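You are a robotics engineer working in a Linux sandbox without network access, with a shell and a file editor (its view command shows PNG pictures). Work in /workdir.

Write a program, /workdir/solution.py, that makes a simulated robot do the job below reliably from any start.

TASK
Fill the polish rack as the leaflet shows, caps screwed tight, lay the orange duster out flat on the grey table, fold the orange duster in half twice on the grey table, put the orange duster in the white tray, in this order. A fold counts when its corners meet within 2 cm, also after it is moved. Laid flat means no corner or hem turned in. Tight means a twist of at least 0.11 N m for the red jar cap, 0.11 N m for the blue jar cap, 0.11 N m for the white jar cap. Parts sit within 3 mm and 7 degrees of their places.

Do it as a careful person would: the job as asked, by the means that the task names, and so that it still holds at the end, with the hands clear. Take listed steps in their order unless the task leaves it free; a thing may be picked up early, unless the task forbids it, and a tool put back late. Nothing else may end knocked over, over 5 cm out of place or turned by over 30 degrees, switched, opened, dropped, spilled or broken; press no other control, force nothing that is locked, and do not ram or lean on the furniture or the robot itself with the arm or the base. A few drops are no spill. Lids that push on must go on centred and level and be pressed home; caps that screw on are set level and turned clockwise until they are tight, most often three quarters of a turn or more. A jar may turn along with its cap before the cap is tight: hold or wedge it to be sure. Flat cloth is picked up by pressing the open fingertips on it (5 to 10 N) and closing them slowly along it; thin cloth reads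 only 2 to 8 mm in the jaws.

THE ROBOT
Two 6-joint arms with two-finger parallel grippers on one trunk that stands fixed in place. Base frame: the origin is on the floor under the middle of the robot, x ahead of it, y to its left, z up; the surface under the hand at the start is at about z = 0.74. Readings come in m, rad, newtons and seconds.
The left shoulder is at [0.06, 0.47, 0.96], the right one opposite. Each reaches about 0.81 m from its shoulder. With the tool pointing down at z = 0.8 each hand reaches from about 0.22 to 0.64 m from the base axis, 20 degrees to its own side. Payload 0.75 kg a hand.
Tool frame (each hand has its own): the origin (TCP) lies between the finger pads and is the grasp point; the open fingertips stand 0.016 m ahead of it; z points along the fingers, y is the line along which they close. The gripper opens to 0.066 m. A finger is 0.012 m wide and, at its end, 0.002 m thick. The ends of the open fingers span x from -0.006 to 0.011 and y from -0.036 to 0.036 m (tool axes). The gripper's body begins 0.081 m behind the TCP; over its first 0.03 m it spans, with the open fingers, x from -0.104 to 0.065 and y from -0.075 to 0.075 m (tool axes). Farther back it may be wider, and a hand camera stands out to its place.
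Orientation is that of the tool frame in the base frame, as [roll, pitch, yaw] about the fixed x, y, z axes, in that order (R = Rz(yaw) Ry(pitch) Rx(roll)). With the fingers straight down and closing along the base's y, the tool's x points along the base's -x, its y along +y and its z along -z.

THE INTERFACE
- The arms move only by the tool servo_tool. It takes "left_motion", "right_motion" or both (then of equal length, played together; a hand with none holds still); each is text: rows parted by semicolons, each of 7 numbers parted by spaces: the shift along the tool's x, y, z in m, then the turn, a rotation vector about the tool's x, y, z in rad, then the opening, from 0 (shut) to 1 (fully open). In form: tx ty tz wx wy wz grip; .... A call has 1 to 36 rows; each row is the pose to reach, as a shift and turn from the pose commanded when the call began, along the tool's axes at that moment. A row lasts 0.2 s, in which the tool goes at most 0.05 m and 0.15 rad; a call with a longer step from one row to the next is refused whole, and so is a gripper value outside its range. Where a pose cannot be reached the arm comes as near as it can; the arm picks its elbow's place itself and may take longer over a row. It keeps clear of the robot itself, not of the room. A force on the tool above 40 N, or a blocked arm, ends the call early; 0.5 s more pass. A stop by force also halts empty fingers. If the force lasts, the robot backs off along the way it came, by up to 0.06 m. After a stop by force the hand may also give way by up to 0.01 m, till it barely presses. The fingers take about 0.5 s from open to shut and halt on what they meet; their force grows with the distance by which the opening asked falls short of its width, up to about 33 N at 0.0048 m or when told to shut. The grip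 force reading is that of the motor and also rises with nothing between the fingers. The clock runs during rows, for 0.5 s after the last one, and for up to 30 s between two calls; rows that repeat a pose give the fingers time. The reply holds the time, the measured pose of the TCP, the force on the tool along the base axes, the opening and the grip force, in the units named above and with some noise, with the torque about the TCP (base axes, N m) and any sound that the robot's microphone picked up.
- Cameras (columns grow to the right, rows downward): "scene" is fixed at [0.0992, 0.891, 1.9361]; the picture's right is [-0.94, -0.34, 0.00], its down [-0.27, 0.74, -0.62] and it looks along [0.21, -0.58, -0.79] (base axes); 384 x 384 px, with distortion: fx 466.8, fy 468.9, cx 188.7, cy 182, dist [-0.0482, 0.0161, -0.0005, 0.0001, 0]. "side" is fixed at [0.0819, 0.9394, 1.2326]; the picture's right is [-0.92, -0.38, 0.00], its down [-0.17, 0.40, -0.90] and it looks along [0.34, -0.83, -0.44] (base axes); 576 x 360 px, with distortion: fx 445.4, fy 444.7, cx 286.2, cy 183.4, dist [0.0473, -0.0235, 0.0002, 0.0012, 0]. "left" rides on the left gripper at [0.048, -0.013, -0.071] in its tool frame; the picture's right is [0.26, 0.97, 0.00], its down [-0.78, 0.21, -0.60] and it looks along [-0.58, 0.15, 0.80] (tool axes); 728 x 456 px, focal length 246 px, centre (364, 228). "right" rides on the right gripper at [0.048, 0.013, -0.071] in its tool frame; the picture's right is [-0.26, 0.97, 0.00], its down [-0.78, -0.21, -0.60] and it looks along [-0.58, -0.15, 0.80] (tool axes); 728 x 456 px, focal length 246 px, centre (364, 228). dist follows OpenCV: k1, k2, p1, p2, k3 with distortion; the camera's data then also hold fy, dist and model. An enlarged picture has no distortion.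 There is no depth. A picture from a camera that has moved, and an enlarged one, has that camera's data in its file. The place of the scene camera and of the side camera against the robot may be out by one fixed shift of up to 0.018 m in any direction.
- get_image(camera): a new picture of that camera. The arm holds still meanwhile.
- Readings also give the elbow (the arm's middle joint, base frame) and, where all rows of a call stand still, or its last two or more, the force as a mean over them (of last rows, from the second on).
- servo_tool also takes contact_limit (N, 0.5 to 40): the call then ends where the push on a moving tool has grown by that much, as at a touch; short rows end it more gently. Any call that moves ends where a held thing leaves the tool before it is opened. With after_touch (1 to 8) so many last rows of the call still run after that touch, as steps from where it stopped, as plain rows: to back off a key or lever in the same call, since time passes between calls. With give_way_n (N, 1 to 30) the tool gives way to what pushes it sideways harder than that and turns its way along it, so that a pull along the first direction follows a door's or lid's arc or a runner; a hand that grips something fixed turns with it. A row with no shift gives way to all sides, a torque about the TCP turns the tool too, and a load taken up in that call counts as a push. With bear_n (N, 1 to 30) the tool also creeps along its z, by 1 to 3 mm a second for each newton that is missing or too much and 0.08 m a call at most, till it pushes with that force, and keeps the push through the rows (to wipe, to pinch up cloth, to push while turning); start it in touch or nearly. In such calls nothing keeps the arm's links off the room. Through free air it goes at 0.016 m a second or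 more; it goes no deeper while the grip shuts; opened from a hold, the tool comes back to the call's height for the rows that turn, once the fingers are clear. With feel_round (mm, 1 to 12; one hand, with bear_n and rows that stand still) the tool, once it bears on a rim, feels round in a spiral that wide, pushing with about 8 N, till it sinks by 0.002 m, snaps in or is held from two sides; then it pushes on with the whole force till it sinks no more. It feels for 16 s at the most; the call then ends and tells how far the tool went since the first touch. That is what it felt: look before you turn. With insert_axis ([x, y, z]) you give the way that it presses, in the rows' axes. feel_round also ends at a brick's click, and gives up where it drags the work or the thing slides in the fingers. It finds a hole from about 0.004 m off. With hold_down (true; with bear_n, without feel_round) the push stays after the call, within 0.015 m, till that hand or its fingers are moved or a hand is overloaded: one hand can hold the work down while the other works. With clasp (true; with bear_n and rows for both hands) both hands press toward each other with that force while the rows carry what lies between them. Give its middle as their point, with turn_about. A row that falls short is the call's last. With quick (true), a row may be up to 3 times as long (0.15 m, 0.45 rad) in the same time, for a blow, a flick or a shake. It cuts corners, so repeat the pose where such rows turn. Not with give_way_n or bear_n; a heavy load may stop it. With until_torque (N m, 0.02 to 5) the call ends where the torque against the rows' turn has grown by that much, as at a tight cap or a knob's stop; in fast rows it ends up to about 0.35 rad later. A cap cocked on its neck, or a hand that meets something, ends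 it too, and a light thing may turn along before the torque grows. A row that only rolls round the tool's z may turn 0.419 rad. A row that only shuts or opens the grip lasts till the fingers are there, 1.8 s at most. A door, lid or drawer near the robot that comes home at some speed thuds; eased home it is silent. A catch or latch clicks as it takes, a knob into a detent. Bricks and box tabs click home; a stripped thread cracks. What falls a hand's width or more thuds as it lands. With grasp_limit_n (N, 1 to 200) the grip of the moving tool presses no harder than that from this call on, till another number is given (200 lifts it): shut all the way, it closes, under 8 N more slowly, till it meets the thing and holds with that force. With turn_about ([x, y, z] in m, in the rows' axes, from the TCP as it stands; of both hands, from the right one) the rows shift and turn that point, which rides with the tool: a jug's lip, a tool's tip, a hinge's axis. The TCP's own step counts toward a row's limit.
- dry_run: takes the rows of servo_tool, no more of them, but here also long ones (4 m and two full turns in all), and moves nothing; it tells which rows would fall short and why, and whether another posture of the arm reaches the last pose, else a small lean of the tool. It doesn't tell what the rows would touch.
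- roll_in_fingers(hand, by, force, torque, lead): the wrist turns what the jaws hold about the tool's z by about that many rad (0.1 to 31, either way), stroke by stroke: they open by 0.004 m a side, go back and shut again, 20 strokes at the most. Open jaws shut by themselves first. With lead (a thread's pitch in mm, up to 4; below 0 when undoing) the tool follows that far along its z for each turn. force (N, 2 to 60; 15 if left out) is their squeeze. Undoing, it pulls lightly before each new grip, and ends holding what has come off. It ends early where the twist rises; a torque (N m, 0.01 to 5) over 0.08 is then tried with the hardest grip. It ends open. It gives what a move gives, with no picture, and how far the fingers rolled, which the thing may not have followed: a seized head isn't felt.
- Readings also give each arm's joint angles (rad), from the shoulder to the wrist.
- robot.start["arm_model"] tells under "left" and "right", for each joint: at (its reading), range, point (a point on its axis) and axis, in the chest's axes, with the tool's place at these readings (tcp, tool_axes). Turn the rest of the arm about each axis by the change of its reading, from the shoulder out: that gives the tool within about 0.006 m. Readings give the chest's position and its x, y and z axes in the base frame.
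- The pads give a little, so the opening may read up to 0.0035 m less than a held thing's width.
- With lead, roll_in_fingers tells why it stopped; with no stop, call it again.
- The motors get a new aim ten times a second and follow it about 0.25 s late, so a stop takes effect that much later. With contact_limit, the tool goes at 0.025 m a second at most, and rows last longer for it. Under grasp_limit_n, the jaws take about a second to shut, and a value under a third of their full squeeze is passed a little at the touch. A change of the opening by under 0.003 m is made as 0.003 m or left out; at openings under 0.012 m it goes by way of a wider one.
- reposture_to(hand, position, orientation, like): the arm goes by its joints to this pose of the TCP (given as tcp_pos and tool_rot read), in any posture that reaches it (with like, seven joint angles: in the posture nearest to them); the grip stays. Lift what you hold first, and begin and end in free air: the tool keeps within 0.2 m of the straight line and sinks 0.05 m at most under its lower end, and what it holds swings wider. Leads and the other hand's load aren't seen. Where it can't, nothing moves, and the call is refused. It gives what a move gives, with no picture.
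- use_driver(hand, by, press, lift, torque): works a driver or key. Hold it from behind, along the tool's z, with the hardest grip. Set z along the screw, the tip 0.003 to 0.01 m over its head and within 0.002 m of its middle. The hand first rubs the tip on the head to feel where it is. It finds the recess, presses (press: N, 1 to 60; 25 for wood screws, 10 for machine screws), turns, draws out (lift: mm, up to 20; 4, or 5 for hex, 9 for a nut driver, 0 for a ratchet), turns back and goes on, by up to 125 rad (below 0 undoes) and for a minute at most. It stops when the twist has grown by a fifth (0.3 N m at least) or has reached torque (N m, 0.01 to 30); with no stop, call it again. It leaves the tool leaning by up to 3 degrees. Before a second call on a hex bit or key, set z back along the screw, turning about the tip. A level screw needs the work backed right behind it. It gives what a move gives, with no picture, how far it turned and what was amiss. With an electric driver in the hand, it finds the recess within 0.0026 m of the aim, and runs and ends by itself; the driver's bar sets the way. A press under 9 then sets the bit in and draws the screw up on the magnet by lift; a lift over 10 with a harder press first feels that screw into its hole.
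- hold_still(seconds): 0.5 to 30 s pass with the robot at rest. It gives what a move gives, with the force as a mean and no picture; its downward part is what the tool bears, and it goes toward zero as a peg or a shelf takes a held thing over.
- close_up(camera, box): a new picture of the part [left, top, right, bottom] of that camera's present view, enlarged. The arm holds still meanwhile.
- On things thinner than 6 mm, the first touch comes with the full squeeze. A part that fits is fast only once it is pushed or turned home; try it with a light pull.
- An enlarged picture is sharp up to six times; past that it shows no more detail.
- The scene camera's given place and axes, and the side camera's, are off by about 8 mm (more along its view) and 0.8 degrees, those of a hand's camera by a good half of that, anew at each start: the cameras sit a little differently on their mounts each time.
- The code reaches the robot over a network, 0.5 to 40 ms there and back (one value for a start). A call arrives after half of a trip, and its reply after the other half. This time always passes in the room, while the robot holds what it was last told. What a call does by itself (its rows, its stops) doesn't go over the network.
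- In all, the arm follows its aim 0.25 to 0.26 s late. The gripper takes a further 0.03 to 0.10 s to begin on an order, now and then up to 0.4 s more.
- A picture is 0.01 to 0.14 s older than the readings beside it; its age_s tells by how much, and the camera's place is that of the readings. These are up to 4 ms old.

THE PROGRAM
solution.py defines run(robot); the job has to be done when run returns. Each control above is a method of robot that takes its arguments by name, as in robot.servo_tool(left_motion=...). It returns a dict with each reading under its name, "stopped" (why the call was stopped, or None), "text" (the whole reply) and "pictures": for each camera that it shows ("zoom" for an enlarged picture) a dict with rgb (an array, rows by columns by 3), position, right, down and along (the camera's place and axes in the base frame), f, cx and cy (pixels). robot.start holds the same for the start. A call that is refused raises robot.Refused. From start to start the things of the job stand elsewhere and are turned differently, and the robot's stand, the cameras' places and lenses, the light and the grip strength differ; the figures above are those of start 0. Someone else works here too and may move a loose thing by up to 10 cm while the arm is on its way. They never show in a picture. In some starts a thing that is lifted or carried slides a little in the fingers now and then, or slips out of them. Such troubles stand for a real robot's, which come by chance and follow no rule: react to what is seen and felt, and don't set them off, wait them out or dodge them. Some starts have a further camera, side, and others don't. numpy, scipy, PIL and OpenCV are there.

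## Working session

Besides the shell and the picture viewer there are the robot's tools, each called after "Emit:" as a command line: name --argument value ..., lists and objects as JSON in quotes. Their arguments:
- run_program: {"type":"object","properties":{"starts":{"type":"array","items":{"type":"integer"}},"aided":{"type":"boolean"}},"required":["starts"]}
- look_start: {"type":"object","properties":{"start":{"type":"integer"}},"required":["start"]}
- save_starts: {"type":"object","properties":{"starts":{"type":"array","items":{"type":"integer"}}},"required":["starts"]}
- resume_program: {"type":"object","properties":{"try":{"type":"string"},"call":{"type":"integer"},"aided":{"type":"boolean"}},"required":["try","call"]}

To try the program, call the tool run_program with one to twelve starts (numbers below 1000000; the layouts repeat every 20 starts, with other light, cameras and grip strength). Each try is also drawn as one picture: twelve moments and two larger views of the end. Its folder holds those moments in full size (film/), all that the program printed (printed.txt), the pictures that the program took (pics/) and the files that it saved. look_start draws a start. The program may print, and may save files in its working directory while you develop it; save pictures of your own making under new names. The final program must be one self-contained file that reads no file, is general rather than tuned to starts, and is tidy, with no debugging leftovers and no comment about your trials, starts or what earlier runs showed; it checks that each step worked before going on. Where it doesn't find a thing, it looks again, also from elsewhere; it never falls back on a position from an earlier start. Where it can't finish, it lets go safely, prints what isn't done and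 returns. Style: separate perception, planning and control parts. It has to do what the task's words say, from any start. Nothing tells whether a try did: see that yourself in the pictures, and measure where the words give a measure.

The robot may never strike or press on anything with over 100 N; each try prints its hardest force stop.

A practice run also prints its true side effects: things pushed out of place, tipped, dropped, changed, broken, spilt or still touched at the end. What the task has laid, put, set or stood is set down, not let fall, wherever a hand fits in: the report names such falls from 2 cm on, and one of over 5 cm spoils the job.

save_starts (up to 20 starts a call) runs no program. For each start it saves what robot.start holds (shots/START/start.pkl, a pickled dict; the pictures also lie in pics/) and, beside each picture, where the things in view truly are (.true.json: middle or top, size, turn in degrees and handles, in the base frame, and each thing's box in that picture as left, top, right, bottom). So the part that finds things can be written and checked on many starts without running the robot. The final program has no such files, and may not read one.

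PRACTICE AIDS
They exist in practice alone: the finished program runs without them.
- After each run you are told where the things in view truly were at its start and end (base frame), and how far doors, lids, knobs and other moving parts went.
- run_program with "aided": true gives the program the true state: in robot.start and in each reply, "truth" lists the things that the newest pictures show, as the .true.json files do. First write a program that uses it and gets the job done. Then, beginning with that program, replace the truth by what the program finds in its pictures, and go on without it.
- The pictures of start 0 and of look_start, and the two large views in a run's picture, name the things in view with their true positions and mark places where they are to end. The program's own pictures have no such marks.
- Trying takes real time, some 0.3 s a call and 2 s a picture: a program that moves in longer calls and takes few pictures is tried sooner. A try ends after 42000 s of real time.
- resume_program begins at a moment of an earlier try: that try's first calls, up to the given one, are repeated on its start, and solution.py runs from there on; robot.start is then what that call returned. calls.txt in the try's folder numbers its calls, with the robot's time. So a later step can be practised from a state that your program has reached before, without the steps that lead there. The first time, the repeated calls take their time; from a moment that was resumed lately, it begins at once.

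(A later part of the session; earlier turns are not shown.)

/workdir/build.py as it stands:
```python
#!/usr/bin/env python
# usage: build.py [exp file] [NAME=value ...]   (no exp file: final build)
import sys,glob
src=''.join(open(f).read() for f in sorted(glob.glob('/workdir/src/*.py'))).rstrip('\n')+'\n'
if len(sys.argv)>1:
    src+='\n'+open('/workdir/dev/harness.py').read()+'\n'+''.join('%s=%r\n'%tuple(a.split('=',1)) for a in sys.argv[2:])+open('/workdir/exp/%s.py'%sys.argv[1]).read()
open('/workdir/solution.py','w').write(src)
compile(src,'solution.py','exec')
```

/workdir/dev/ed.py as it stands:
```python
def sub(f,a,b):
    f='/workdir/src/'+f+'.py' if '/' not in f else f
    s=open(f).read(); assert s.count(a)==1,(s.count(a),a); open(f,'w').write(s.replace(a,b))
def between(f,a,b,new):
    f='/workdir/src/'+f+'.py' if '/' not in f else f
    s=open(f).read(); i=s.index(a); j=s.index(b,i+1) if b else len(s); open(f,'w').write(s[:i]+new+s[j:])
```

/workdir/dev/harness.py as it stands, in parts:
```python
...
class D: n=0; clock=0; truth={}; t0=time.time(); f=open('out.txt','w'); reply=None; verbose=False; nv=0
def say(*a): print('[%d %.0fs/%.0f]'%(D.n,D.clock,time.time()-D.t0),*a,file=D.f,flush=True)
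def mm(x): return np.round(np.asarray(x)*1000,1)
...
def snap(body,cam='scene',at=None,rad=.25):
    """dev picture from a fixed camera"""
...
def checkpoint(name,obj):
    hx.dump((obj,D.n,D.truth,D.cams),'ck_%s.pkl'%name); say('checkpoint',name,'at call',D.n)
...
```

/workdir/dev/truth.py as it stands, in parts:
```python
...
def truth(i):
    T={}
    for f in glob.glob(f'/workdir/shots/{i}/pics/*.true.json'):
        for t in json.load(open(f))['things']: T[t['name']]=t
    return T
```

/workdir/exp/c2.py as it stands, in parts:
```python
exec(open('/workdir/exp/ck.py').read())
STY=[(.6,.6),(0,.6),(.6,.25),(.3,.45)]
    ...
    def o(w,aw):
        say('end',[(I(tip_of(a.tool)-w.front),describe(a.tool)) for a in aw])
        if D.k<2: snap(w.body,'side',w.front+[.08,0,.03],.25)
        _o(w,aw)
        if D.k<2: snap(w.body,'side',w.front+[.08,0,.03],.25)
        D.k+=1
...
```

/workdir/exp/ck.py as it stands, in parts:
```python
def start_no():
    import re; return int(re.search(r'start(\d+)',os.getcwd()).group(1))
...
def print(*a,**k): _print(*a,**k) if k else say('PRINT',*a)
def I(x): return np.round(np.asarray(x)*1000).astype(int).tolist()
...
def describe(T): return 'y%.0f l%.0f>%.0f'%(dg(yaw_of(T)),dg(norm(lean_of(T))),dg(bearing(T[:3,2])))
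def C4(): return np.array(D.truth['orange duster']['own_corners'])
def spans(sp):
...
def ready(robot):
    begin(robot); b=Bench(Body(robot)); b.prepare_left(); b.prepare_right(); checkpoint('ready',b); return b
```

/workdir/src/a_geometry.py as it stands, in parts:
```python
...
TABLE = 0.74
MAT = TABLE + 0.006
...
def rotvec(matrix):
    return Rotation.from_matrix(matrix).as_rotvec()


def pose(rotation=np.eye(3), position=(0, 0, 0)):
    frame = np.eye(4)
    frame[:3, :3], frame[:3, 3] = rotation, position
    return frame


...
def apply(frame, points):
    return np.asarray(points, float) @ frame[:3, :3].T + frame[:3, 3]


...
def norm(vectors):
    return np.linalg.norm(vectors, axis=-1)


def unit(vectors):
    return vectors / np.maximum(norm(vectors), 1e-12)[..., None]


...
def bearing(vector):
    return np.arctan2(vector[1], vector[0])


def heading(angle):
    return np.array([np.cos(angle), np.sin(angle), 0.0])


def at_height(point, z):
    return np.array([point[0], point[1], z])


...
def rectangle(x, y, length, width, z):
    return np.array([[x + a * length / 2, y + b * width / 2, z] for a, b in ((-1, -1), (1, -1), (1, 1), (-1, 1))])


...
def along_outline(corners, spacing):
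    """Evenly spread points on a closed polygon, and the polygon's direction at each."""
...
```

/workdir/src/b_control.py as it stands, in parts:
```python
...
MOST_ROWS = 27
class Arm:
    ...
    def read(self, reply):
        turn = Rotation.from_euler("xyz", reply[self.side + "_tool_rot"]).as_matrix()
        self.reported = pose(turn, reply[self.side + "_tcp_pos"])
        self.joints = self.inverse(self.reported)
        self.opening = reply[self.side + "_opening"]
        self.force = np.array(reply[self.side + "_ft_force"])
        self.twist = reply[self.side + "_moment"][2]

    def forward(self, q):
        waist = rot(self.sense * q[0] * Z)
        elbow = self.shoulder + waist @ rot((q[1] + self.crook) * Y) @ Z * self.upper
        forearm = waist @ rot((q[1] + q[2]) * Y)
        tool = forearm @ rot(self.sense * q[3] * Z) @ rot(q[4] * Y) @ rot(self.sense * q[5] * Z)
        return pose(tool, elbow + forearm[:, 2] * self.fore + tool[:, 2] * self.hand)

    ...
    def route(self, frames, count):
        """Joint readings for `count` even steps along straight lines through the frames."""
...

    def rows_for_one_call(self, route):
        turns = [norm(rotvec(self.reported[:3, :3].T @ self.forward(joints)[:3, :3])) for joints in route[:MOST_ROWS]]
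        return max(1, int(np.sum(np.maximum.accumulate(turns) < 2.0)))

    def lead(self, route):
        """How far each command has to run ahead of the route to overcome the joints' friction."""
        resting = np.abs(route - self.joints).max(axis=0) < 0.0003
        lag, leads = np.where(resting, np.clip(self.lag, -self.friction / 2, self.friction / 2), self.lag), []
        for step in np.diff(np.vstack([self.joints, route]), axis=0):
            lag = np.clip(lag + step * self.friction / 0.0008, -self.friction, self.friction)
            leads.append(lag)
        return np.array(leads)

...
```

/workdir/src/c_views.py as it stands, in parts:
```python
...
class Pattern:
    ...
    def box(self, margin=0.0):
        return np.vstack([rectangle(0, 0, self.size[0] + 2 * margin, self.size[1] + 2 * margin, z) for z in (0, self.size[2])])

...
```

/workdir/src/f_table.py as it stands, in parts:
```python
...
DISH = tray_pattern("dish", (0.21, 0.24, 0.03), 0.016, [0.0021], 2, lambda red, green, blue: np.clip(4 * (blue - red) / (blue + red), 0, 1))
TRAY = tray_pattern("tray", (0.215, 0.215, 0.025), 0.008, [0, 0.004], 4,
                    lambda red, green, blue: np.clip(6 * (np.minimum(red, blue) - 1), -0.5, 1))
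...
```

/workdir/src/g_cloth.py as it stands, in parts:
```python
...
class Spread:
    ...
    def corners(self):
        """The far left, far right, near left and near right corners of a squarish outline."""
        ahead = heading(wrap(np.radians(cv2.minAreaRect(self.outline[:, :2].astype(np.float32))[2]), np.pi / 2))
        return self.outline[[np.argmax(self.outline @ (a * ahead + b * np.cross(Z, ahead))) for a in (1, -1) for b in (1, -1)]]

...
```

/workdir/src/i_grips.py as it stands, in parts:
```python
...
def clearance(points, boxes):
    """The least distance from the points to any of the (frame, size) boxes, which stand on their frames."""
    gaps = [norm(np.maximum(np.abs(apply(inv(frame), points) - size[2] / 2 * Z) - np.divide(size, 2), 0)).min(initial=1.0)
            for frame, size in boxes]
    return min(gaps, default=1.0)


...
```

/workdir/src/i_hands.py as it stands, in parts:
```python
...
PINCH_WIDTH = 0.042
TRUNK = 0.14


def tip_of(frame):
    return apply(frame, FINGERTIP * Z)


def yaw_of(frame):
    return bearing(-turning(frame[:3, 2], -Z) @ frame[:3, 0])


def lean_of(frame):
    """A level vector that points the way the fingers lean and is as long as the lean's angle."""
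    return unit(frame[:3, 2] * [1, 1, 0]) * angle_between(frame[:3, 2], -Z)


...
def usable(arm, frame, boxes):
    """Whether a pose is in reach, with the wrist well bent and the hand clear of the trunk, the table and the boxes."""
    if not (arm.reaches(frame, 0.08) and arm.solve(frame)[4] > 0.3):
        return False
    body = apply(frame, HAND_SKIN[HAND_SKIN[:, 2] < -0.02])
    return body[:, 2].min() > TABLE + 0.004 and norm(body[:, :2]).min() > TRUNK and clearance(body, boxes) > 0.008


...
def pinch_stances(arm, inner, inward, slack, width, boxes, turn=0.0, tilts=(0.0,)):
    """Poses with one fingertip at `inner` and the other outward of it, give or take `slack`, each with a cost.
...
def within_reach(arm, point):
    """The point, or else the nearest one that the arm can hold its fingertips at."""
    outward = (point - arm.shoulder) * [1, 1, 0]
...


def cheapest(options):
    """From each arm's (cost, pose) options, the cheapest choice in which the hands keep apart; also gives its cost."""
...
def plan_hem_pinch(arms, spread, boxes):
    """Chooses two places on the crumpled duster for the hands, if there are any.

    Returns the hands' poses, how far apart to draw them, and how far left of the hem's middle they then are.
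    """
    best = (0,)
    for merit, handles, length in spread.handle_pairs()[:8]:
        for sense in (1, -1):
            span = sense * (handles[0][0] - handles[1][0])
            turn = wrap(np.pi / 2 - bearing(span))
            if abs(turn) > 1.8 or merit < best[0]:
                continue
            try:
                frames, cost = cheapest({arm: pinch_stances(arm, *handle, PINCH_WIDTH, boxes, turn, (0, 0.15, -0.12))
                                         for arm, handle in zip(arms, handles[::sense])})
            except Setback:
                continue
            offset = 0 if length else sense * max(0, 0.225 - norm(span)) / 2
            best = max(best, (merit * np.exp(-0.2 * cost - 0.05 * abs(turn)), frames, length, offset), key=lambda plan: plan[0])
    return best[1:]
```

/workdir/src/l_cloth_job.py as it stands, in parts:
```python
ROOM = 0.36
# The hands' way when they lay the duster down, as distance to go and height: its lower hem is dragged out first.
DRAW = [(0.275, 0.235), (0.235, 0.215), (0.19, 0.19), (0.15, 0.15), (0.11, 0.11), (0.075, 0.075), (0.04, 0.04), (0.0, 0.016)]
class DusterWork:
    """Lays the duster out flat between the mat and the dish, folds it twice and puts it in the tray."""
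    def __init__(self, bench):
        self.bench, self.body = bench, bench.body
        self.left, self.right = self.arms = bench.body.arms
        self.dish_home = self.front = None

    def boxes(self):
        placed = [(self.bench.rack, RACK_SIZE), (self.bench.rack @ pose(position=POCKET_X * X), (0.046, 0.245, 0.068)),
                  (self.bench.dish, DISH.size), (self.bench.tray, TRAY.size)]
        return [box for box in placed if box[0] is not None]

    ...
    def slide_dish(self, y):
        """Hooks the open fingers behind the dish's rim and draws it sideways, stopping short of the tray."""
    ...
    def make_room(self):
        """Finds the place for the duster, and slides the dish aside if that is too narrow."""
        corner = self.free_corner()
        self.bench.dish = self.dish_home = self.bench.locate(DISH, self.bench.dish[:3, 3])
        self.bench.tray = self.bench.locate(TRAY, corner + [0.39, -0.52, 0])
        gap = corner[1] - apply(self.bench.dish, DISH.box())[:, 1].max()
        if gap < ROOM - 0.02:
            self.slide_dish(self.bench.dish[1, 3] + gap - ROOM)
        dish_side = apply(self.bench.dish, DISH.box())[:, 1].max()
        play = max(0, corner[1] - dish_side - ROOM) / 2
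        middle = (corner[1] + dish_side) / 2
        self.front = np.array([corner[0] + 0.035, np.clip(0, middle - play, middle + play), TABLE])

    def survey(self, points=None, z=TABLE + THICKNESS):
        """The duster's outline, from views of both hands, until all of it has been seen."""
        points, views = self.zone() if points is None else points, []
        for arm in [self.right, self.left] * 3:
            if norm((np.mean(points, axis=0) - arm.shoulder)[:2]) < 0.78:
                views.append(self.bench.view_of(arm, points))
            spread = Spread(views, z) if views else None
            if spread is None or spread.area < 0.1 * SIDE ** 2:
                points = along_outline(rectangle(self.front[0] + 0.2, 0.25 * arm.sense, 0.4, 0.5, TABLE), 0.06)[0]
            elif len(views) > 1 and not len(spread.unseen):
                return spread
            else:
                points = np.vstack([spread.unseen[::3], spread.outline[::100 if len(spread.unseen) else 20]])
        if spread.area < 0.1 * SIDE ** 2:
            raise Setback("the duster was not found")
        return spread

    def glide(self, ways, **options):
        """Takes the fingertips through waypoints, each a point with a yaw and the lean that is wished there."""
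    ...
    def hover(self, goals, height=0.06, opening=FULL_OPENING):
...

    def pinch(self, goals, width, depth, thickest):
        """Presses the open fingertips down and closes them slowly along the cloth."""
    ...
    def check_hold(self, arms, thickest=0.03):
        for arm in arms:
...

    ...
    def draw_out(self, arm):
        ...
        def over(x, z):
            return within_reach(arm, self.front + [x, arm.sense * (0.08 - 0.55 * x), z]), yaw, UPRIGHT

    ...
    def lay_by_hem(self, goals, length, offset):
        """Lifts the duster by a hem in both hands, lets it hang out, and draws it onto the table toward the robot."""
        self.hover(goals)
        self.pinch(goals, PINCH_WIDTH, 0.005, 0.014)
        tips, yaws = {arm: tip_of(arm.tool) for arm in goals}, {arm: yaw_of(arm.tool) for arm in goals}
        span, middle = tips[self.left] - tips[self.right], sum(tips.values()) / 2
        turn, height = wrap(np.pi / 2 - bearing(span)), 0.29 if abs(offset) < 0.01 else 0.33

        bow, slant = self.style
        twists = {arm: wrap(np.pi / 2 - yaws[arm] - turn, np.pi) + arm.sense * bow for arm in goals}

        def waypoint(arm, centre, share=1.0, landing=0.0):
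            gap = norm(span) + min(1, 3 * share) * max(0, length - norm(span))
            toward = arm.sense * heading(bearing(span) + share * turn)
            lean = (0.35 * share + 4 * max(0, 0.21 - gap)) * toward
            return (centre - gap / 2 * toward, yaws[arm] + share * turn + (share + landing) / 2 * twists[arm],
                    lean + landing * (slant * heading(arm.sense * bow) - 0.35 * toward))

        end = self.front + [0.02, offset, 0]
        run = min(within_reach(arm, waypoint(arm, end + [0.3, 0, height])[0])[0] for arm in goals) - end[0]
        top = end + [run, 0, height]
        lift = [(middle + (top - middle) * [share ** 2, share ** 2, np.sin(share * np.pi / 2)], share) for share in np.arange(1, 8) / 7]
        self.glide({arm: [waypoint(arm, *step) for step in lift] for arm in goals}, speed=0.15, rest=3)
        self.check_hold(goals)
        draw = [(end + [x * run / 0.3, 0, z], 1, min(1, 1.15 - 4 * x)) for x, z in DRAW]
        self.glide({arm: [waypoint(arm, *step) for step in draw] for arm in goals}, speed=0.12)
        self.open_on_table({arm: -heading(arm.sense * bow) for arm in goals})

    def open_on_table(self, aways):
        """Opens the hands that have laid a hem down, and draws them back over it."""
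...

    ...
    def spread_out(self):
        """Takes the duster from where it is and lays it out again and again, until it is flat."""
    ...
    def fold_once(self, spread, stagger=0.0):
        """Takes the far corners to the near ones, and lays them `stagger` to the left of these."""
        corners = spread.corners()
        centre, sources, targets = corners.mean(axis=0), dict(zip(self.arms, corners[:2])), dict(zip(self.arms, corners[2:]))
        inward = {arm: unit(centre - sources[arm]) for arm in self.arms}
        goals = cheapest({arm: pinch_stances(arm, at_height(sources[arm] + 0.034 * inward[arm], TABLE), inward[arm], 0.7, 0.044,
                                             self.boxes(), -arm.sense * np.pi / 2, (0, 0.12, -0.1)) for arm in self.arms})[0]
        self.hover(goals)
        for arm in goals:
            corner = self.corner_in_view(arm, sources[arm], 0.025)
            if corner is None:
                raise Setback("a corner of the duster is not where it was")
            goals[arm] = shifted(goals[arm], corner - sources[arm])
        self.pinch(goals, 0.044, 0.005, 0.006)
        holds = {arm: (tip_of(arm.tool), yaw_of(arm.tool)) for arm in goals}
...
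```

View /workdir/view/m.png

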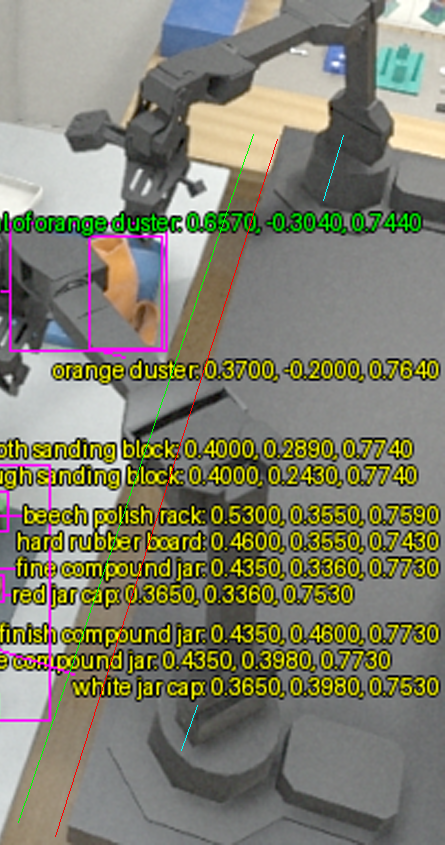

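```bash
cd /workdir && python - <<'E'
exec(open('dev/ed.py').read())
f='src/i_hands.py'
sub(f,'TRUNK = 0.14\n','STAND = (pose(), (0.35, 1.3, 0.855))\n')
sub(f,'norm(body[:, :2]).min() > TRUNK and clearance(body, boxes) > 0.008','clearance(body, [STAND, *boxes]) > 0.008')
sub(f,'clear of the trunk, the table','clear of the robot\'s stand, the table')
sub(f,'(0, 0.15, -0.12)','(0, 0.15)')
f='src/l_cloth_job.py'
sub(f,'(0, 0.15, -0.12)','(0, 0.15)')
sub(f,'(0, 0.12, -0.1)','(0, 0.12)')
sub(f,'ROOM = 0.36\n','ROOM = 0.385\n')
sub(f,'self.dish_home = self.front = None','self.mat = self.dish_home = self.front = None')
sub(f,'''                  (self.bench.dish, DISH.size), (self.bench.tray, TRAY.size)]
        return [box for box in placed if box[0] is not None]''','''                  (self.mat, MAT_SIZE), (self.bench.dish, DISH.size), (self.bench.tray, TRAY.size)]
        return [box for box in placed if box[0] is not None]''')
sub(f,'ROOM = 0.385\n','ROOM = 0.385\nMAT_SIZE = (0.27, 0.29, MAT - TABLE)\n')
between(f,'        gap = corner[1] - apply(self.bench.dish, DISH.box())[:, 1].max()','    def survey(','''        self.mat = pose(position=corner + [0.21, MAT_SIZE[1] / 2, 0])

        def gap():
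            return corner[1] - apply(self.bench.dish, DISH.box())[:, 1].max()

        if gap() < ROOM - 0.025:
            self.slide_dish(self.bench.dish[1, 3] + gap() - ROOM)
        self.front = corner + [0.025, -min(0.205, gap() / 2 + 0.01), 0]

''')
sub(f,'''
        bow, slant = self.style
''','')
sub(f,'+ arm.sense * bow for','+ 0.2 * arm.sense for')
sub(f,'(slant * heading(arm.sense * bow)','(0.65 * heading(0.2 * arm.sense)')
sub(f,'-heading(arm.sense * bow) for','-heading(0.2 * arm.sense) for')
sub(f,'end = self.front + [0.02, offset, 0]','end = self.front + [0.014, offset, 0]')
sub(f,'return within_reach(arm, self.front + [x,','return within_reach(arm, self.front + [x + 0.01,')
f='src/b_control.py'
between(f,'    def rows_for_one_call(','    def lead(','''    def rows_for_one_call(self, route):
        """How much of a route fits in one call, whose rows must neither turn too far nor need too much halving."""
        turns = [self.forward(joints)[:3, :3] for joints in [self.joints, *route[:MOST_ROWS]]]
        whole, steps = (norm([rotvec(a.T @ b) for a, b in pairs]) for pairs in (itertools.product(turns[:1], turns[1:]), zip(turns, turns[1:])))
        rows = np.cumsum(2 ** np.ceil(np.log2(np.maximum(steps / 0.135, 1))))
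        return max(1, int(np.sum((np.maximum.accumulate(whole) < 2.0) & (rows <= MOST_ROWS))))

''')
E
cat > exp/f2.py <<'E'
exec(open('/workdir/exp/ck.py').read())
def label():
    C=C4(); o=np.argsort(-C[:,1]); L=sorted(o[:2],key=lambda i:C[i,2]); R=sorted(o[2:],key=lambda i:C[i,2]); D.lay=[L[1],L[0],R[0],R[1]]
def offs(tag,out=None):
    C=C4()[D.lay]; t=D.truth['orange duster']; k=np.array(t['centre'])-C.mean(0); b=bearing(-k)
    out=heading(b+np.pi/4) if out is None else out; d=C-C[0]
    say('OFFS',tag,'out',I(d@out)[1:],'near',I(d@np.cross(out,Z))[1:],'z',I(C[:,2]-.743),'max',I(norm(C[:,None]-C).max()),'top',t['top_z'])
def strip(w,z=TABLE+.008,n=.3):
    return w.survey(along_outline(rectangle(w.front[0]+.07,w.front[1],.18,n,TABLE),.05)[0],z)
def ridge(w,sp,arm,e=0,width=.06,along=.06,depth=.002,lean=.7,pics=1):
    FL,FR,NL,NR=sp.corners(); left=unit(NL-NR); away=np.cross(left,Z); way=-arm.sense*left
    p=at_height((NL+NR)/2+along*away+e*way,TABLE)
    G=cheapest({arm:pinch_stances(arm,p+width/2*way,way,0,width,w.boxes())})[0]; w.hover(G); say(describe(G[arm]))
    w.pinch(G,width,depth,.03); yaw=yaw_of(arm.tool); p=at_height(tip_of(arm.tool),TABLE)
    if pics: snap(w.body,'side',p+.02*Z,.17)
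    w.glide({arm:[(p+z*Z,yaw,lean_of(arm.tool)) for z in(.06,.15)]},speed=.1,rest=2); w.check_hold([arm])
    if pics: snap(w.body,'side',p+.07*Z,.17)
    w.glide({arm:[(p+d*way+z*Z,yaw,-l*lean*way) for d,z,l in((.005,.12,.1),(.03,.09,.4),(.06,.06,.7),(.09,.035,1),(.105,.022,1))]},speed=.08); say('end',describe(arm.tool),I(tip_of(arm.tool)))
    if pics: snap(w.body,'side',p+.05*way+.02*Z,.17)
    w.open_on_table({arm:way}); sp=w.survey(along_outline(rectangle(*(p+.055*way)[:2],.17,.17,TABLE),.04)[0],TABLE+.012); offs('fold2',-way)
    if pics: snap(w.body,'side',p+.05*way+.02*Z,.17)
    return sp
def take(w,sp,tilt,width,inner,along=.045,depth=.004,pics=1):
    arm=w.right; FL,FR,NL,NR=sp.corners(); away=unit(FR-NR); inward=np.cross(Z,away)
    P=sp.outline; q=NR+along*away; P=P[(np.abs((P-q)@away)<.006)&(norm(P-q)<.03)]; q=P.mean(0)
    G=cheapest({arm:pinch_stances(arm,at_height(q+(inner+width/2*(1-np.cos(tilt)))*inward,TABLE+.01),inward,0,width,w.boxes(),0,(tilt,))})[0]; w.hover(G); say(describe(G[arm]))
    w.pinch(G,width,depth,.03); yaw=yaw_of(arm.tool); p=at_height(tip_of(arm.tool),TABLE)
    if pics: snap(w.body,'side',p+.05*inward+.02*Z,.17)
    w.glide({arm:[(p+d*inward+z*Z,yaw,l*inward) for d,z,l in((.005,.04,tilt),(.03,.1,tilt),(.07,.17,.2))]},speed=.1); w.check_hold([arm])
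    if pics: snap(w.body,'side',p+.05*inward+.1*Z,.17)
    return p,inward,yaw
def put(w,p,inward,yaw,lean,pics=1,tag='put'):
    arm=w.right
    w.glide({arm:[(p+.1*inward+.19*Z,yaw,.2*inward)]})
    w.glide({arm:[(p+d*inward+z*Z,yaw,l*inward) for d,z,l in((.095,.13,.2),(.06,.09,.35),(.025,.05,lean),(0,.02,lean))]},speed=.08); say('end',describe(arm.tool),I(tip_of(arm.tool)))
    w.open_on_table({arm:-inward}); sp=w.survey(along_outline(rectangle(*(p+.055*inward)[:2],.17,.17,TABLE),.04)[0],p[2]+.012); offs(tag,-inward)
    if pics: snap(w.body,'side',p+.05*inward+.02*Z,.17)
    return sp
E
cat > exp/c3.py <<'E'
exec(open('/workdir/exp/f2.py').read())
KS=[(.4,.05,.030),(.55,.055,.030),(.3,.045,.026)]
def main(robot):
    w=DusterWork(ready(robot)); w.make_room(); say('front',mm(w.front)); checkpoint('room',w); n=start_no()
    w.sp=w.spread_out(); checkpoint('flat',w)
    w.sp=w.fold_once(w.sp); label(); w.lay=D.lay; checkpoint('f1',w)
    w.sp=ridge(w,w.sp,w.left,width=[.06,.05][n%2]); checkpoint('f2',w); k=KS[n%3]; say('K',k)
    for i in range(2): w.sp=put(w,*take(w,w.sp,*k,pics=i==0),k[0],pics=i==0)
E
./build.py c3
```

```text
(no output)
```

Emit:
run_program --starts '[430,431,432,433,434,435]' --aided true

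```text
start 430: the program ran to its end; ended at 358 s after 138 calls; force stops 1, the hardest at 40 N; side effects: duster is still touched; picture: runs/047_start430/film.png
truly, at the start (base frame, m): coarse compound jar middle [0.435, 0.398, 0.773], turned -90.0 degrees; fine compound jar middle [0.435, 0.336, 0.773], turned -90.0 degrees; finish compound jar middle [0.435, 0.46, 0.773], turned -90.0 degrees; rough sanding block middle [0.4, 0.243, 0.774], turned -90.0 degrees; smooth sanding block middle [0.4, 0.289, 0.774], turned -90.0 degrees; red jar cap middle [0.365, 0.336, 0.753], turned 90.0 degrees; blue jar cap middle [0.366, 0.486, 0.753], turned 161.0 degrees; white jar cap middle [0.365, 0.398, 0.753], turned 90.0 degrees; orange duster middle [0.376, -0.31, 0.764], its own corners [[0.39, -0.293, 0.747], [0.445, -0.376, 0.75], [0.427, -0.279, 0.789], [0.291, -0.194, 0.782]], 32% lying open; grey table top [0.598, 0.045, 0.74], turned -90.0 degrees; linen tray top [0.659, -0.33, 0.744], turned -84.0 degrees; blue dish middle [0.403, -0.319, 0.755], turned -94.0 degrees; hard rubber board middle [0.46, 0.355, 0.743], turned -90.0 degrees; beech polish rack middle [0.53, 0.355, 0.759], turned -90.0 degrees
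truly, at the end (base frame, m): coarse compound jar middle [0.435, 0.398, 0.773], turned -90.0 degrees; fine compound jar middle [0.435, 0.336, 0.773], turned -90.0 degrees; finish compound jar middle [0.435, 0.46, 0.773], turned -90.0 degrees; rough sanding block middle [0.4, 0.243, 0.774], turned -90.0 degrees; smooth sanding block middle [0.4, 0.289, 0.774], turned -90.0 degrees; red jar cap middle [0.365, 0.336, 0.753], turned 90.0 degrees; blue jar cap middle [0.366, 0.486, 0.753], turned 161.0 degrees; white jar cap middle [0.365, 0.398, 0.753], turned 90.0 degrees; orange duster middle [0.447, 0.019, 0.754], its own corners [[0.319, 0.153, 0.785], [0.333, -0.091, 0.814], [0.578, -0.122, 0.743], [0.582, 0.155, 0.746]], 88% lying open; grey table top [0.598, 0.045, 0.74], turned -90.0 degrees; linen tray top [0.659, -0.33, 0.744], turned -84.0 degrees; blue dish middle [0.403, -0.319, 0.755], turned -94.0 degrees; hard rubber board middle [0.46, 0.355, 0.743], turned -90.0 degrees; beech polish rack middle [0.53, 0.355, 0.759], turned -90.0 degrees; white tray middle [0.659, -0.33, 0.752], turned -84.0 degrees

start 431: the program ran to its end; ended at 505 s after 218 calls; force stops 0; side effects: wash tub was pushed out of place; picture: runs/047_start431/film.png
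truly, at the start (base frame, m): coarse compound jar middle [0.485, 0.348, 0.773], turned -90.0 degrees; fine compound jar middle [0.485, 0.286, 0.773], turned -90.0 degrees; finish compound jar middle [0.356, 0.437, 0.77], turned 83.0 degrees; rough sanding block middle [0.45, 0.193, 0.774], turned -90.0 degrees; smooth sanding block middle [0.45, 0.239, 0.774], turned -90.0 degrees; red jar cap middle [0.415, 0.286, 0.753], turned 90.0 degrees; blue jar cap middle [0.415, 0.41, 0.753], turned 90.0 degrees; white jar cap middle [0.415, 0.348, 0.753], turned 90.0 degrees; orange duster middle [0.405, -0.29, 0.764], its own corners [[0.418, -0.272, 0.747], [0.478, -0.351, 0.75], [0.454, -0.255, 0.789], [0.313, -0.179, 0.782]], 32% lying open; grey table top [0.648, -0.005, 0.74], turned -90.0 degrees; linen tray top [0.695, -0.361, 0.744], turned -99.0 degrees; blue dish middle [0.432, -0.297, 0.755], turned -90.0 degrees; hard rubber board middle [0.51, 0.305, 0.743], turned -90.0 degrees; beech polish rack middle [0.58, 0.305, 0.759], turned -90.0 degrees; white tray middle [0.695, -0.361, 0.752], turned -99.0 degrees
truly, at the end (base frame, m): coarse compound jar middle [0.485, 0.348, 0.773], turned -90.0 degrees; fine compound jar middle [0.485, 0.286, 0.773], turned -90.0 degrees; finish compound jar middle [0.356, 0.437, 0.77], turned 83.0 degrees; rough sanding block middle [0.45, 0.193, 0.774], turned -90.0 degrees; smooth sanding block middle [0.45, 0.239, 0.774], turned -90.0 degrees; red jar cap middle [0.415, 0.286, 0.753], turned 90.0 degrees; blue jar cap middle [0.415, 0.41, 0.753], turned 90.0 degrees; white jar cap middle [0.415, 0.348, 0.753], turned 90.0 degrees; orange duster middle [0.37, 0.034, 0.752], its own corners [[0.302, -0.007, 0.749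], [0.319, 0.015, 0.742], [0.281, 0.003, 0.733], [0.304, -0.044, 0.749]], 31% lying open; grey table top [0.648, -0.005, 0.74], turned -90.0 degrees; linen tray top [0.695, -0.361, 0.744], turned -99.0 degrees; hard rubber board middle [0.51, 0.305, 0.743], turned -90.0 degrees; beech polish rack middle [0.58, 0.305, 0.759], turned -90.0 degrees; blue dish middle [0.431, -0.355, 0.755], turned -91.0 degrees; polish leaflet middle [0.875, -0.005, 0.873], turned -90.0 degrees

start 432: the program ran to its end; ended at 457 s after 182 calls; force stops 0; side effects: none; picture: runs/047_start432/film.png
truly, at the start (base frame, m): coarse compound jar middle [0.435, 0.298, 0.773], turned -90.0 degrees; fine compound jar middle [0.435, 0.236, 0.773], turned -90.0 degrees; finish compound jar middle [0.308, 0.334, 0.77], turned 165.0 degrees; rough sanding block middle [0.4, 0.143, 0.774], turned -90.0 degrees; smooth sanding block middle [0.317, 0.408, 0.768], turned -57.0 degrees; red jar cap middle [0.365, 0.236, 0.753], turned 90.0 degrees; blue jar cap middle [0.379, 0.411, 0.751], turned -79.0 degrees; white jar cap middle [0.365, 0.298, 0.753], turned 90.0 degrees; orange duster middle [0.384, -0.404, 0.764], its own corners [[0.398, -0.385, 0.747], [0.457, -0.465, 0.75], [0.434, -0.369, 0.789], [0.293, -0.292, 0.782]], 31% lying open; grey table top [0.598, -0.055, 0.74], turned -90.0 degrees; linen tray top [0.657, -0.419, 0.744], turned -97.0 degrees; hard rubber board middle [0.46, 0.255, 0.743], turned -90.0 degrees; beech polish rack middle [0.53, 0.255, 0.759], turned -90.0 degrees
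truly, at the end (base frame, m): coarse compound jar middle [0.435, 0.298, 0.773], turned -90.0 degrees; fine compound jar middle [0.435, 0.236, 0.773], turned -90.0 degrees; finish compound jar middle [0.308, 0.334, 0.77], turned 165.0 degrees; rough sanding block middle [0.4, 0.143, 0.774], turned -90.0 degrees; smooth sanding block middle [0.317, 0.408, 0.768], turned -57.0 degrees; red jar cap middle [0.365, 0.236, 0.753], turned 90.0 degrees; blue jar cap middle [0.379, 0.411, 0.751], turned -79.0 degrees; white jar cap middle [0.365, 0.298, 0.753], turned 90.0 degrees; orange duster middle [0.338, -0.101, 0.748], its own corners [[0.28, 0.034, 0.743], [0.283, 0.029, 0.762], [0.287, -0.236, 0.76], [0.267, -0.23, 0.743]], 50% lying open; grey table top [0.598, -0.055, 0.74], turned -90.0 degrees; linen tray top [0.657, -0.419, 0.744], turned -97.0 degrees; hard rubber board middle [0.46, 0.255, 0.743], turned -90.0 degrees; blue dish middle [0.411, -0.412, 0.755], turned -91.0 degrees; beech polish rack middle [0.53, 0.255, 0.759], turned -90.0 degrees

start 433: the program ran to its end; ended at 571 s after 225 calls; force stops 0; side effects: none; picture: runs/047_start433/film.png
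truly, at the start (base frame, m): coarse compound jar middle [0.485, 0.348, 0.773], turned -90.0 degrees; fine compound jar middle [0.485, 0.286, 0.773], turned -90.0 degrees; finish compound jar middle [0.475, 0.443, 0.773], turned -74.0 degrees; rough sanding block middle [0.45, 0.193, 0.774], turned -90.0 degrees; smooth sanding block middle [0.45, 0.239, 0.774], turned -90.0 degrees; red jar cap middle [0.415, 0.286, 0.753], turned 90.0 degrees; blue jar cap middle [0.382, 0.419, 0.753], turned -94.0 degrees; white jar cap middle [0.415, 0.348, 0.753], turned 90.0 degrees; orange duster middle [0.42, -0.316, 0.764], its own corners [[0.431, -0.296, 0.747], [0.5, -0.368, 0.75], [0.465, -0.275, 0.789], [0.316, -0.217, 0.782]], 32% lying open; grey table top [0.648, -0.005, 0.74], turned -90.0 degrees; linen tray top [0.7, -0.362, 0.744], turned -95.0 degrees; blue dish middle [0.448, -0.319, 0.755], turned -83.0 degrees; hard rubber board middle [0.51, 0.305, 0.743], turned -90.0 degrees; beech polish rack middle [0.58, 0.305, 0.759], turned -90.0 degrees
truly, at the end (base frame, m): coarse compound jar middle [0.485, 0.348, 0.773], turned -90.0 degrees; fine compound jar middle [0.485, 0.286, 0.773], turned -90.0 degrees; finish compound jar middle [0.475, 0.443, 0.773], turned -74.0 degrees; rough sanding block middle [0.45, 0.193, 0.774], turned -90.0 degrees; smooth sanding block middle [0.45, 0.239, 0.774], turned -90.0 degrees; red jar cap middle [0.415, 0.286, 0.753], turned 90.0 degrees; blue jar cap middle [0.382, 0.419, 0.753], turned -94.0 degrees; white jar cap middle [0.415, 0.348, 0.753], turned 90.0 degrees; orange duster middle [0.387, -0.047, 0.747], its own corners [[0.318, 0.078, 0.743], [0.347, -0.19, 0.75], [0.338, -0.191, 0.755], [0.309,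 0.076, 0.752]], 51% lying open; grey table top [0.648, -0.005, 0.74], turned -90.0 degrees; linen tray top [0.7, -0.362, 0.744], turned -95.0 degrees; blue dish middle [0.45, -0.366, 0.755], turned -84.0 degrees; hard rubber board middle [0.51, 0.305, 0.743], turned -90.0 degrees

start 434: the program ran to its end; ended at 807 s after 324 calls; force stops 0; side effects: none; picture: runs/047_start434/film.png
truly, at the start (base frame, m): coarse compound jar middle [0.435, 0.298, 0.773], turned -90.0 degrees; fine compound jar middle [0.435, 0.236, 0.773], turned -90.0 degrees; finish compound jar middle [0.375, 0.415, 0.77], turned -27.0 degrees; rough sanding block middle [0.4, 0.143, 0.774], turned -90.0 degrees; smooth sanding block middle [0.4, 0.189, 0.774], turned -90.0 degrees; red jar cap middle [0.365, 0.236, 0.753], turned 90.0 degrees; blue jar cap middle [0.316, 0.41, 0.751], turned 109.0 degrees; white jar cap middle [0.365, 0.298, 0.753], turned 90.0 degrees; orange duster middle [0.372, -0.37, 0.764], its own corners [[0.384, -0.35, 0.747], [0.448, -0.427, 0.75], [0.42, -0.332, 0.789], [0.274, -0.264, 0.782]], 32% lying open; grey table top [0.598, -0.055, 0.74], turned -90.0 degrees; linen tray top [0.648, -0.439, 0.744], turned -82.0 degrees; blue dish middle [0.4, -0.375, 0.755], turned -87.0 degrees; hard rubber board middle [0.46, 0.255, 0.743], turned -90.0 degrees; beech polish rack middle [0.53, 0.255, 0.759], turned -90.0 degrees; white tray middle [0.648, -0.439, 0.752], turned -82.0 degrees
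truly, at the end (base frame, m): coarse compound jar middle [0.435, 0.298, 0.773], turned -90.0 degrees; fine compound jar middle [0.435, 0.236, 0.773], turned -90.0 degrees; finish compound jar middle [0.375, 0.415, 0.77], turned -27.0 degrees; rough sanding block middle [0.4, 0.143, 0.774], turned -90.0 degrees; smooth sanding block middle [0.4, 0.189, 0.774], turned -90.0 degrees; red jar cap middle [0.365, 0.236, 0.753], turned 90.0 degrees; blue jar cap middle [0.316, 0.41, 0.751], turned 109.0 degrees; white jar cap middle [0.365, 0.298, 0.753], turned 90.0 degrees; orange duster middle [0.325, -0.081, 0.747], its own corners [[0.243, 0.04, 0.742], [0.277, 0.016, 0.783], [0.283, -0.224, 0.751], [0.287, -0.228, 0.747]], 51% lying open; grey table top [0.598, -0.055, 0.74], turned -90.0 degrees; linen tray top [0.648, -0.439, 0.744], turned -82.0 degrees; hard rubber board middle [0.46, 0.255, 0.743], turned -90.0 degrees; beech polish rack middle [0.53, 0.255, 0.759], turned -90.0 degrees; blue dish middle [0.399, -0.377, 0.755], turned -87.0 degrees

start 435: the program ran to its end; ended at 306 s after 146 calls; force stops 0; side effects: none; picture: runs/047_start435/film.png
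truly, at the start (base frame, m): coarse compound jar middle [0.435, 0.298, 0.773], turned -90.0 degrees; fine compound jar middle [0.435, 0.236, 0.773], turned -90.0 degrees; finish compound jar middle [0.362, 0.421, 0.77], turned -20.0 degrees; rough sanding block middle [0.4, 0.143, 0.774], turned -90.0 degrees; smooth sanding block middle [0.4, 0.189, 0.774], turned -90.0 degrees; red jar cap middle [0.365, 0.236, 0.753], turned 90.0 degrees; blue jar cap middle [0.317, 0.35, 0.751], turned -76.0 degrees; white jar cap middle [0.365, 0.298, 0.753], turned 90.0 degrees; orange duster middle [0.369, -0.401, 0.764], its own corners [[0.383, -0.384, 0.747], [0.437, -0.467, 0.75], [0.42, -0.37, 0.789], [0.285, -0.284, 0.782]], 31% lying open; grey table top [0.598, -0.055, 0.74], turned -90.0 degrees; linen tray top [0.653, -0.422, 0.744], turned -98.0 degrees; hard rubber board middle [0.46, 0.255, 0.743], turned -90.0 degrees; beech polish rack middle [0.53, 0.255, 0.759], turned -90.0 degrees; blue dish middle [0.396, -0.41, 0.755], turned -94.0 degrees
truly, at the end (base frame, m): coarse compound jar middle [0.435, 0.298, 0.773], turned -90.0 degrees; fine compound jar middle [0.435, 0.236, 0.773], turned -90.0 degrees; finish compound jar middle [0.362, 0.421, 0.77], turned -20.0 degrees; rough sanding block middle [0.4, 0.143, 0.774], turned -90.0 degrees; smooth sanding block middle [0.4, 0.189, 0.774], turned -90.0 degrees; red jar cap middle [0.365, 0.236, 0.753], turned 90.0 degrees; blue jar cap middle [0.317, 0.35, 0.751], turned -76.0 degrees; white jar cap middle [0.365, 0.298, 0.753], turned 90.0 degrees; orange duster middle [0.35, -0.104, 0.746], its own corners [[0.287, 0.035, 0.744], [0.303, 0.03, 0.762], [0.284, -0.235, 0.749], [0.278, -0.233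, 0.743]], 51% lying open; grey table top [0.598, -0.055, 0.74], turned -90.0 degrees; linen tray top [0.653, -0.422, 0.744], turned -98.0 degrees; blue dish middle [0.396, -0.41, 0.755], turned -94.0 degrees; hard rubber board middle [0.46, 0.255, 0.743], turned -90.0 degrees; beech polish rack middle [0.53, 0.255, 0.759], turned -90.0 degrees
```

```bash
cd /workdir && cat > l.sh <<'E'
#!/bin/bash
# l.sh RUN [from-pattern]: compact log, optionally from the first line matching a pattern
for f in /workdir/runs/$1*/out.txt; do echo "== $(basename $(dirname $f))"; sed -E 's/array//g; s/np\.float64//g; s/ [0-9]+s\/[0-9]+\]//; s/[(),\x27]//g; s/ +/ /g; s/\[ /[/g; s/^\[//' $f | awk -v p="$2" 'p==""||$0~p{on=1} on'; done
E
chmod +x l.sh; ./l.sh 047 | grep -c survey; ./l.sh 047 "checkpoint flat|EXC" | grep -v "survey" | cut -c1-130
```

```text
36
== 047_start430
138 EXC Setback"the hands would be in each others way" [main 2091 spread_out 1965 let_go 1856 glide 1813 cheapest 1348]
== 047_start431
150 checkpoint flat at call 150
157 hold [l 748 2.7 8 r 742 2.7 11]
158 hold [l 822 2.3 -2 r 823 2.3 -3]
161 hold [l 810 2.7 -4 r 808 2.3 -3]
162 hold [l 776 2.7 -4 r 771 2.7 4]
170 fold_once FOLD1 top-bottom LR [[-2 24 5] [26 -58 40]]
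170 checkpoint f1 at call 170
171 y-3 l0>0
175 hold [l 746 9.0 9]
177 hold [l 873 8.2 -5]
179 end y-3 l42>-92 [376 78 782]
186 OFFS fold2 out [23 20 66] near [15 37 14] z [-1 4 -26 5] max 67 top 0.797
187 checkpoint f2 at call 187
187 K 0.3 0.045 0.026
188 y-11 l17>79
192 hold [r 745 6.6 9]
194 hold [r 907 3.5 -2]
197 end y-11 l17>78 [350 -30 756]
203 OFFS put out [26 27 65] near [13 39 2] z [-1 5 -11 3] max 65 top 0.771
205 y-12 l17>78
209 hold [r 746 6.6 9]
210 hold [r 907 4.3 -3]
212 end y-13 l17>78 [350 -35 758]
218 OFFS put out [25 20 61] near [12 35 2] z [-1 6 -10 6] max 61 top 0.769
== 047_start432
161 checkpoint flat at call 161
168 hold [l 745 3.4 7 r 744 2.7 12]
169 hold [l 821 3.4 -3 r 822 2.4 -3]
172 hold [l 810 3.1 -4 r 808 2.4 -3]
173 hold [l 770 3.1 3 r 769 2.7 3]
182 fold_once FOLD1 top-bottom LR [[3 -5 19] [20 -6 17]]
182 checkpoint f1 at call 182
182 EXC Setbackthe left hand cannot pinch at [0.3 -0.1 0.7] [main 2093 ridge 13 pinch_stances 1332]
== 047_start433
205 checkpoint flat at call 205
212 hold [l 747 4.4 9 r 742 3.1 9]
213 hold [l 813 3.4 -3 r 824 2.7 -3]
216 hold [l 808 3.7 -4 r 807 2.7 -4]
217 hold [l 776 4.8 -3 r 770 2.7 3]
225 fold_once FOLD1 top-bottom LR [[-9 -2 9] [-9 -1 5]]
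225 checkpoint f1 at call 225
225 EXC Setbackthe left hand cannot pinch at [0.4 -0. 0.7] [main 2093 ridge 13 pinch_stances 1332]
== 047_start434
304 checkpoint flat at call 304
311 hold [l 745 3.6 9 r 745 4.2 9]
312 hold [l 820 2.5 -2 r 823 3.2 -3]
315 hold [l 808 2.5 -3 r 807 3.4 0]
316 hold [l 771 2.5 3 r 775 3.4 3]
324 fold_once FOLD1 top-bottom LR [[34 -24 41] [-4 4 4]]
324 checkpoint f1 at call 324
324 EXC Setbackthe left hand cannot pinch at [0.3 -0.1 0.7] [main 2093 ridge 13 pinch_stances 1332]
== 047_start435
126 checkpoint flat at call 126
133 hold [l 746 4.0 8 r 746 2.8 10]
134 hold [l 822 3.7 -2 r 824 2.5 -3]
137 hold [l 808 4.0 -3 r 807 2.5 -4]
138 hold [l 773 3.7 -4 r 770 2.5 3]
146 fold_once FOLD1 top-bottom LR [[16 -5 18] [6 -2 6]]
146 checkpoint f1 at call 146
146 EXC Setbackthe left hand cannot pinch at [0.3 -0.1 0.7] [main 2093 ridge 13 pinch_stances 1332]
```

```bash
cd /workdir; ./l.sh 047_start430 | tail -9 | cut -c1-190; python - <<'E'
import cv2,numpy as np,glob
ims=[]
for s,n in (('431',170),('432',182),('433',225),('434',324),('435',146)):
    im=cv2.imread(f'runs/047_start{s}/v/{n:04d}c.png')[180:]; im=cv2.resize(im,(300,177)); cv2.putText(im,f'{s}/{n}',(4,14),0,.5,(255,255,255)); ims.append(im)
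top=np.hstack(ims); fs=sorted(glob.glob('runs/047_start431/v/????.png')); print(fs and len(fs))
b=[cv2.resize(cv2.imread(f),(375,234)) for f in fs][:8]; b+=[b[0]*0]*(8-len(b))
cv2.imwrite('view/m.png',np.vstack([top,np.hstack(b[:4]),np.hstack(b[4:])]))
E
```

```text
107 hold [r 745 7.6 9]
108 hold [r 1118 4.4 -4]
116 survey v2 a0.53 [214 328 145 83] at [49 108] z [13 13 2 0] 0.54
116 plan_hem_pinch [[372 -45] y-58 l29>-58 [561 -89] y51 l17>51] [220 0]
121 hold [l 749 7.4 10 r 745 2.8 12]
123 hold [l 1026 1.8 -3 r 1024 2.2 5]
138 call servo_tool {} stopped in row 10 right hand: the force on the tool passed its limit at 40 N the readings are from after the stop; the commanded pose is now the measured one []
138 PRINT Trying again as a move with the duster was cut short.
138 EXC Setback"the hands would be in each others way" [main 2091 spread_out 1965 let_go 1856 glide 1813 cheapest 1348]
7
```

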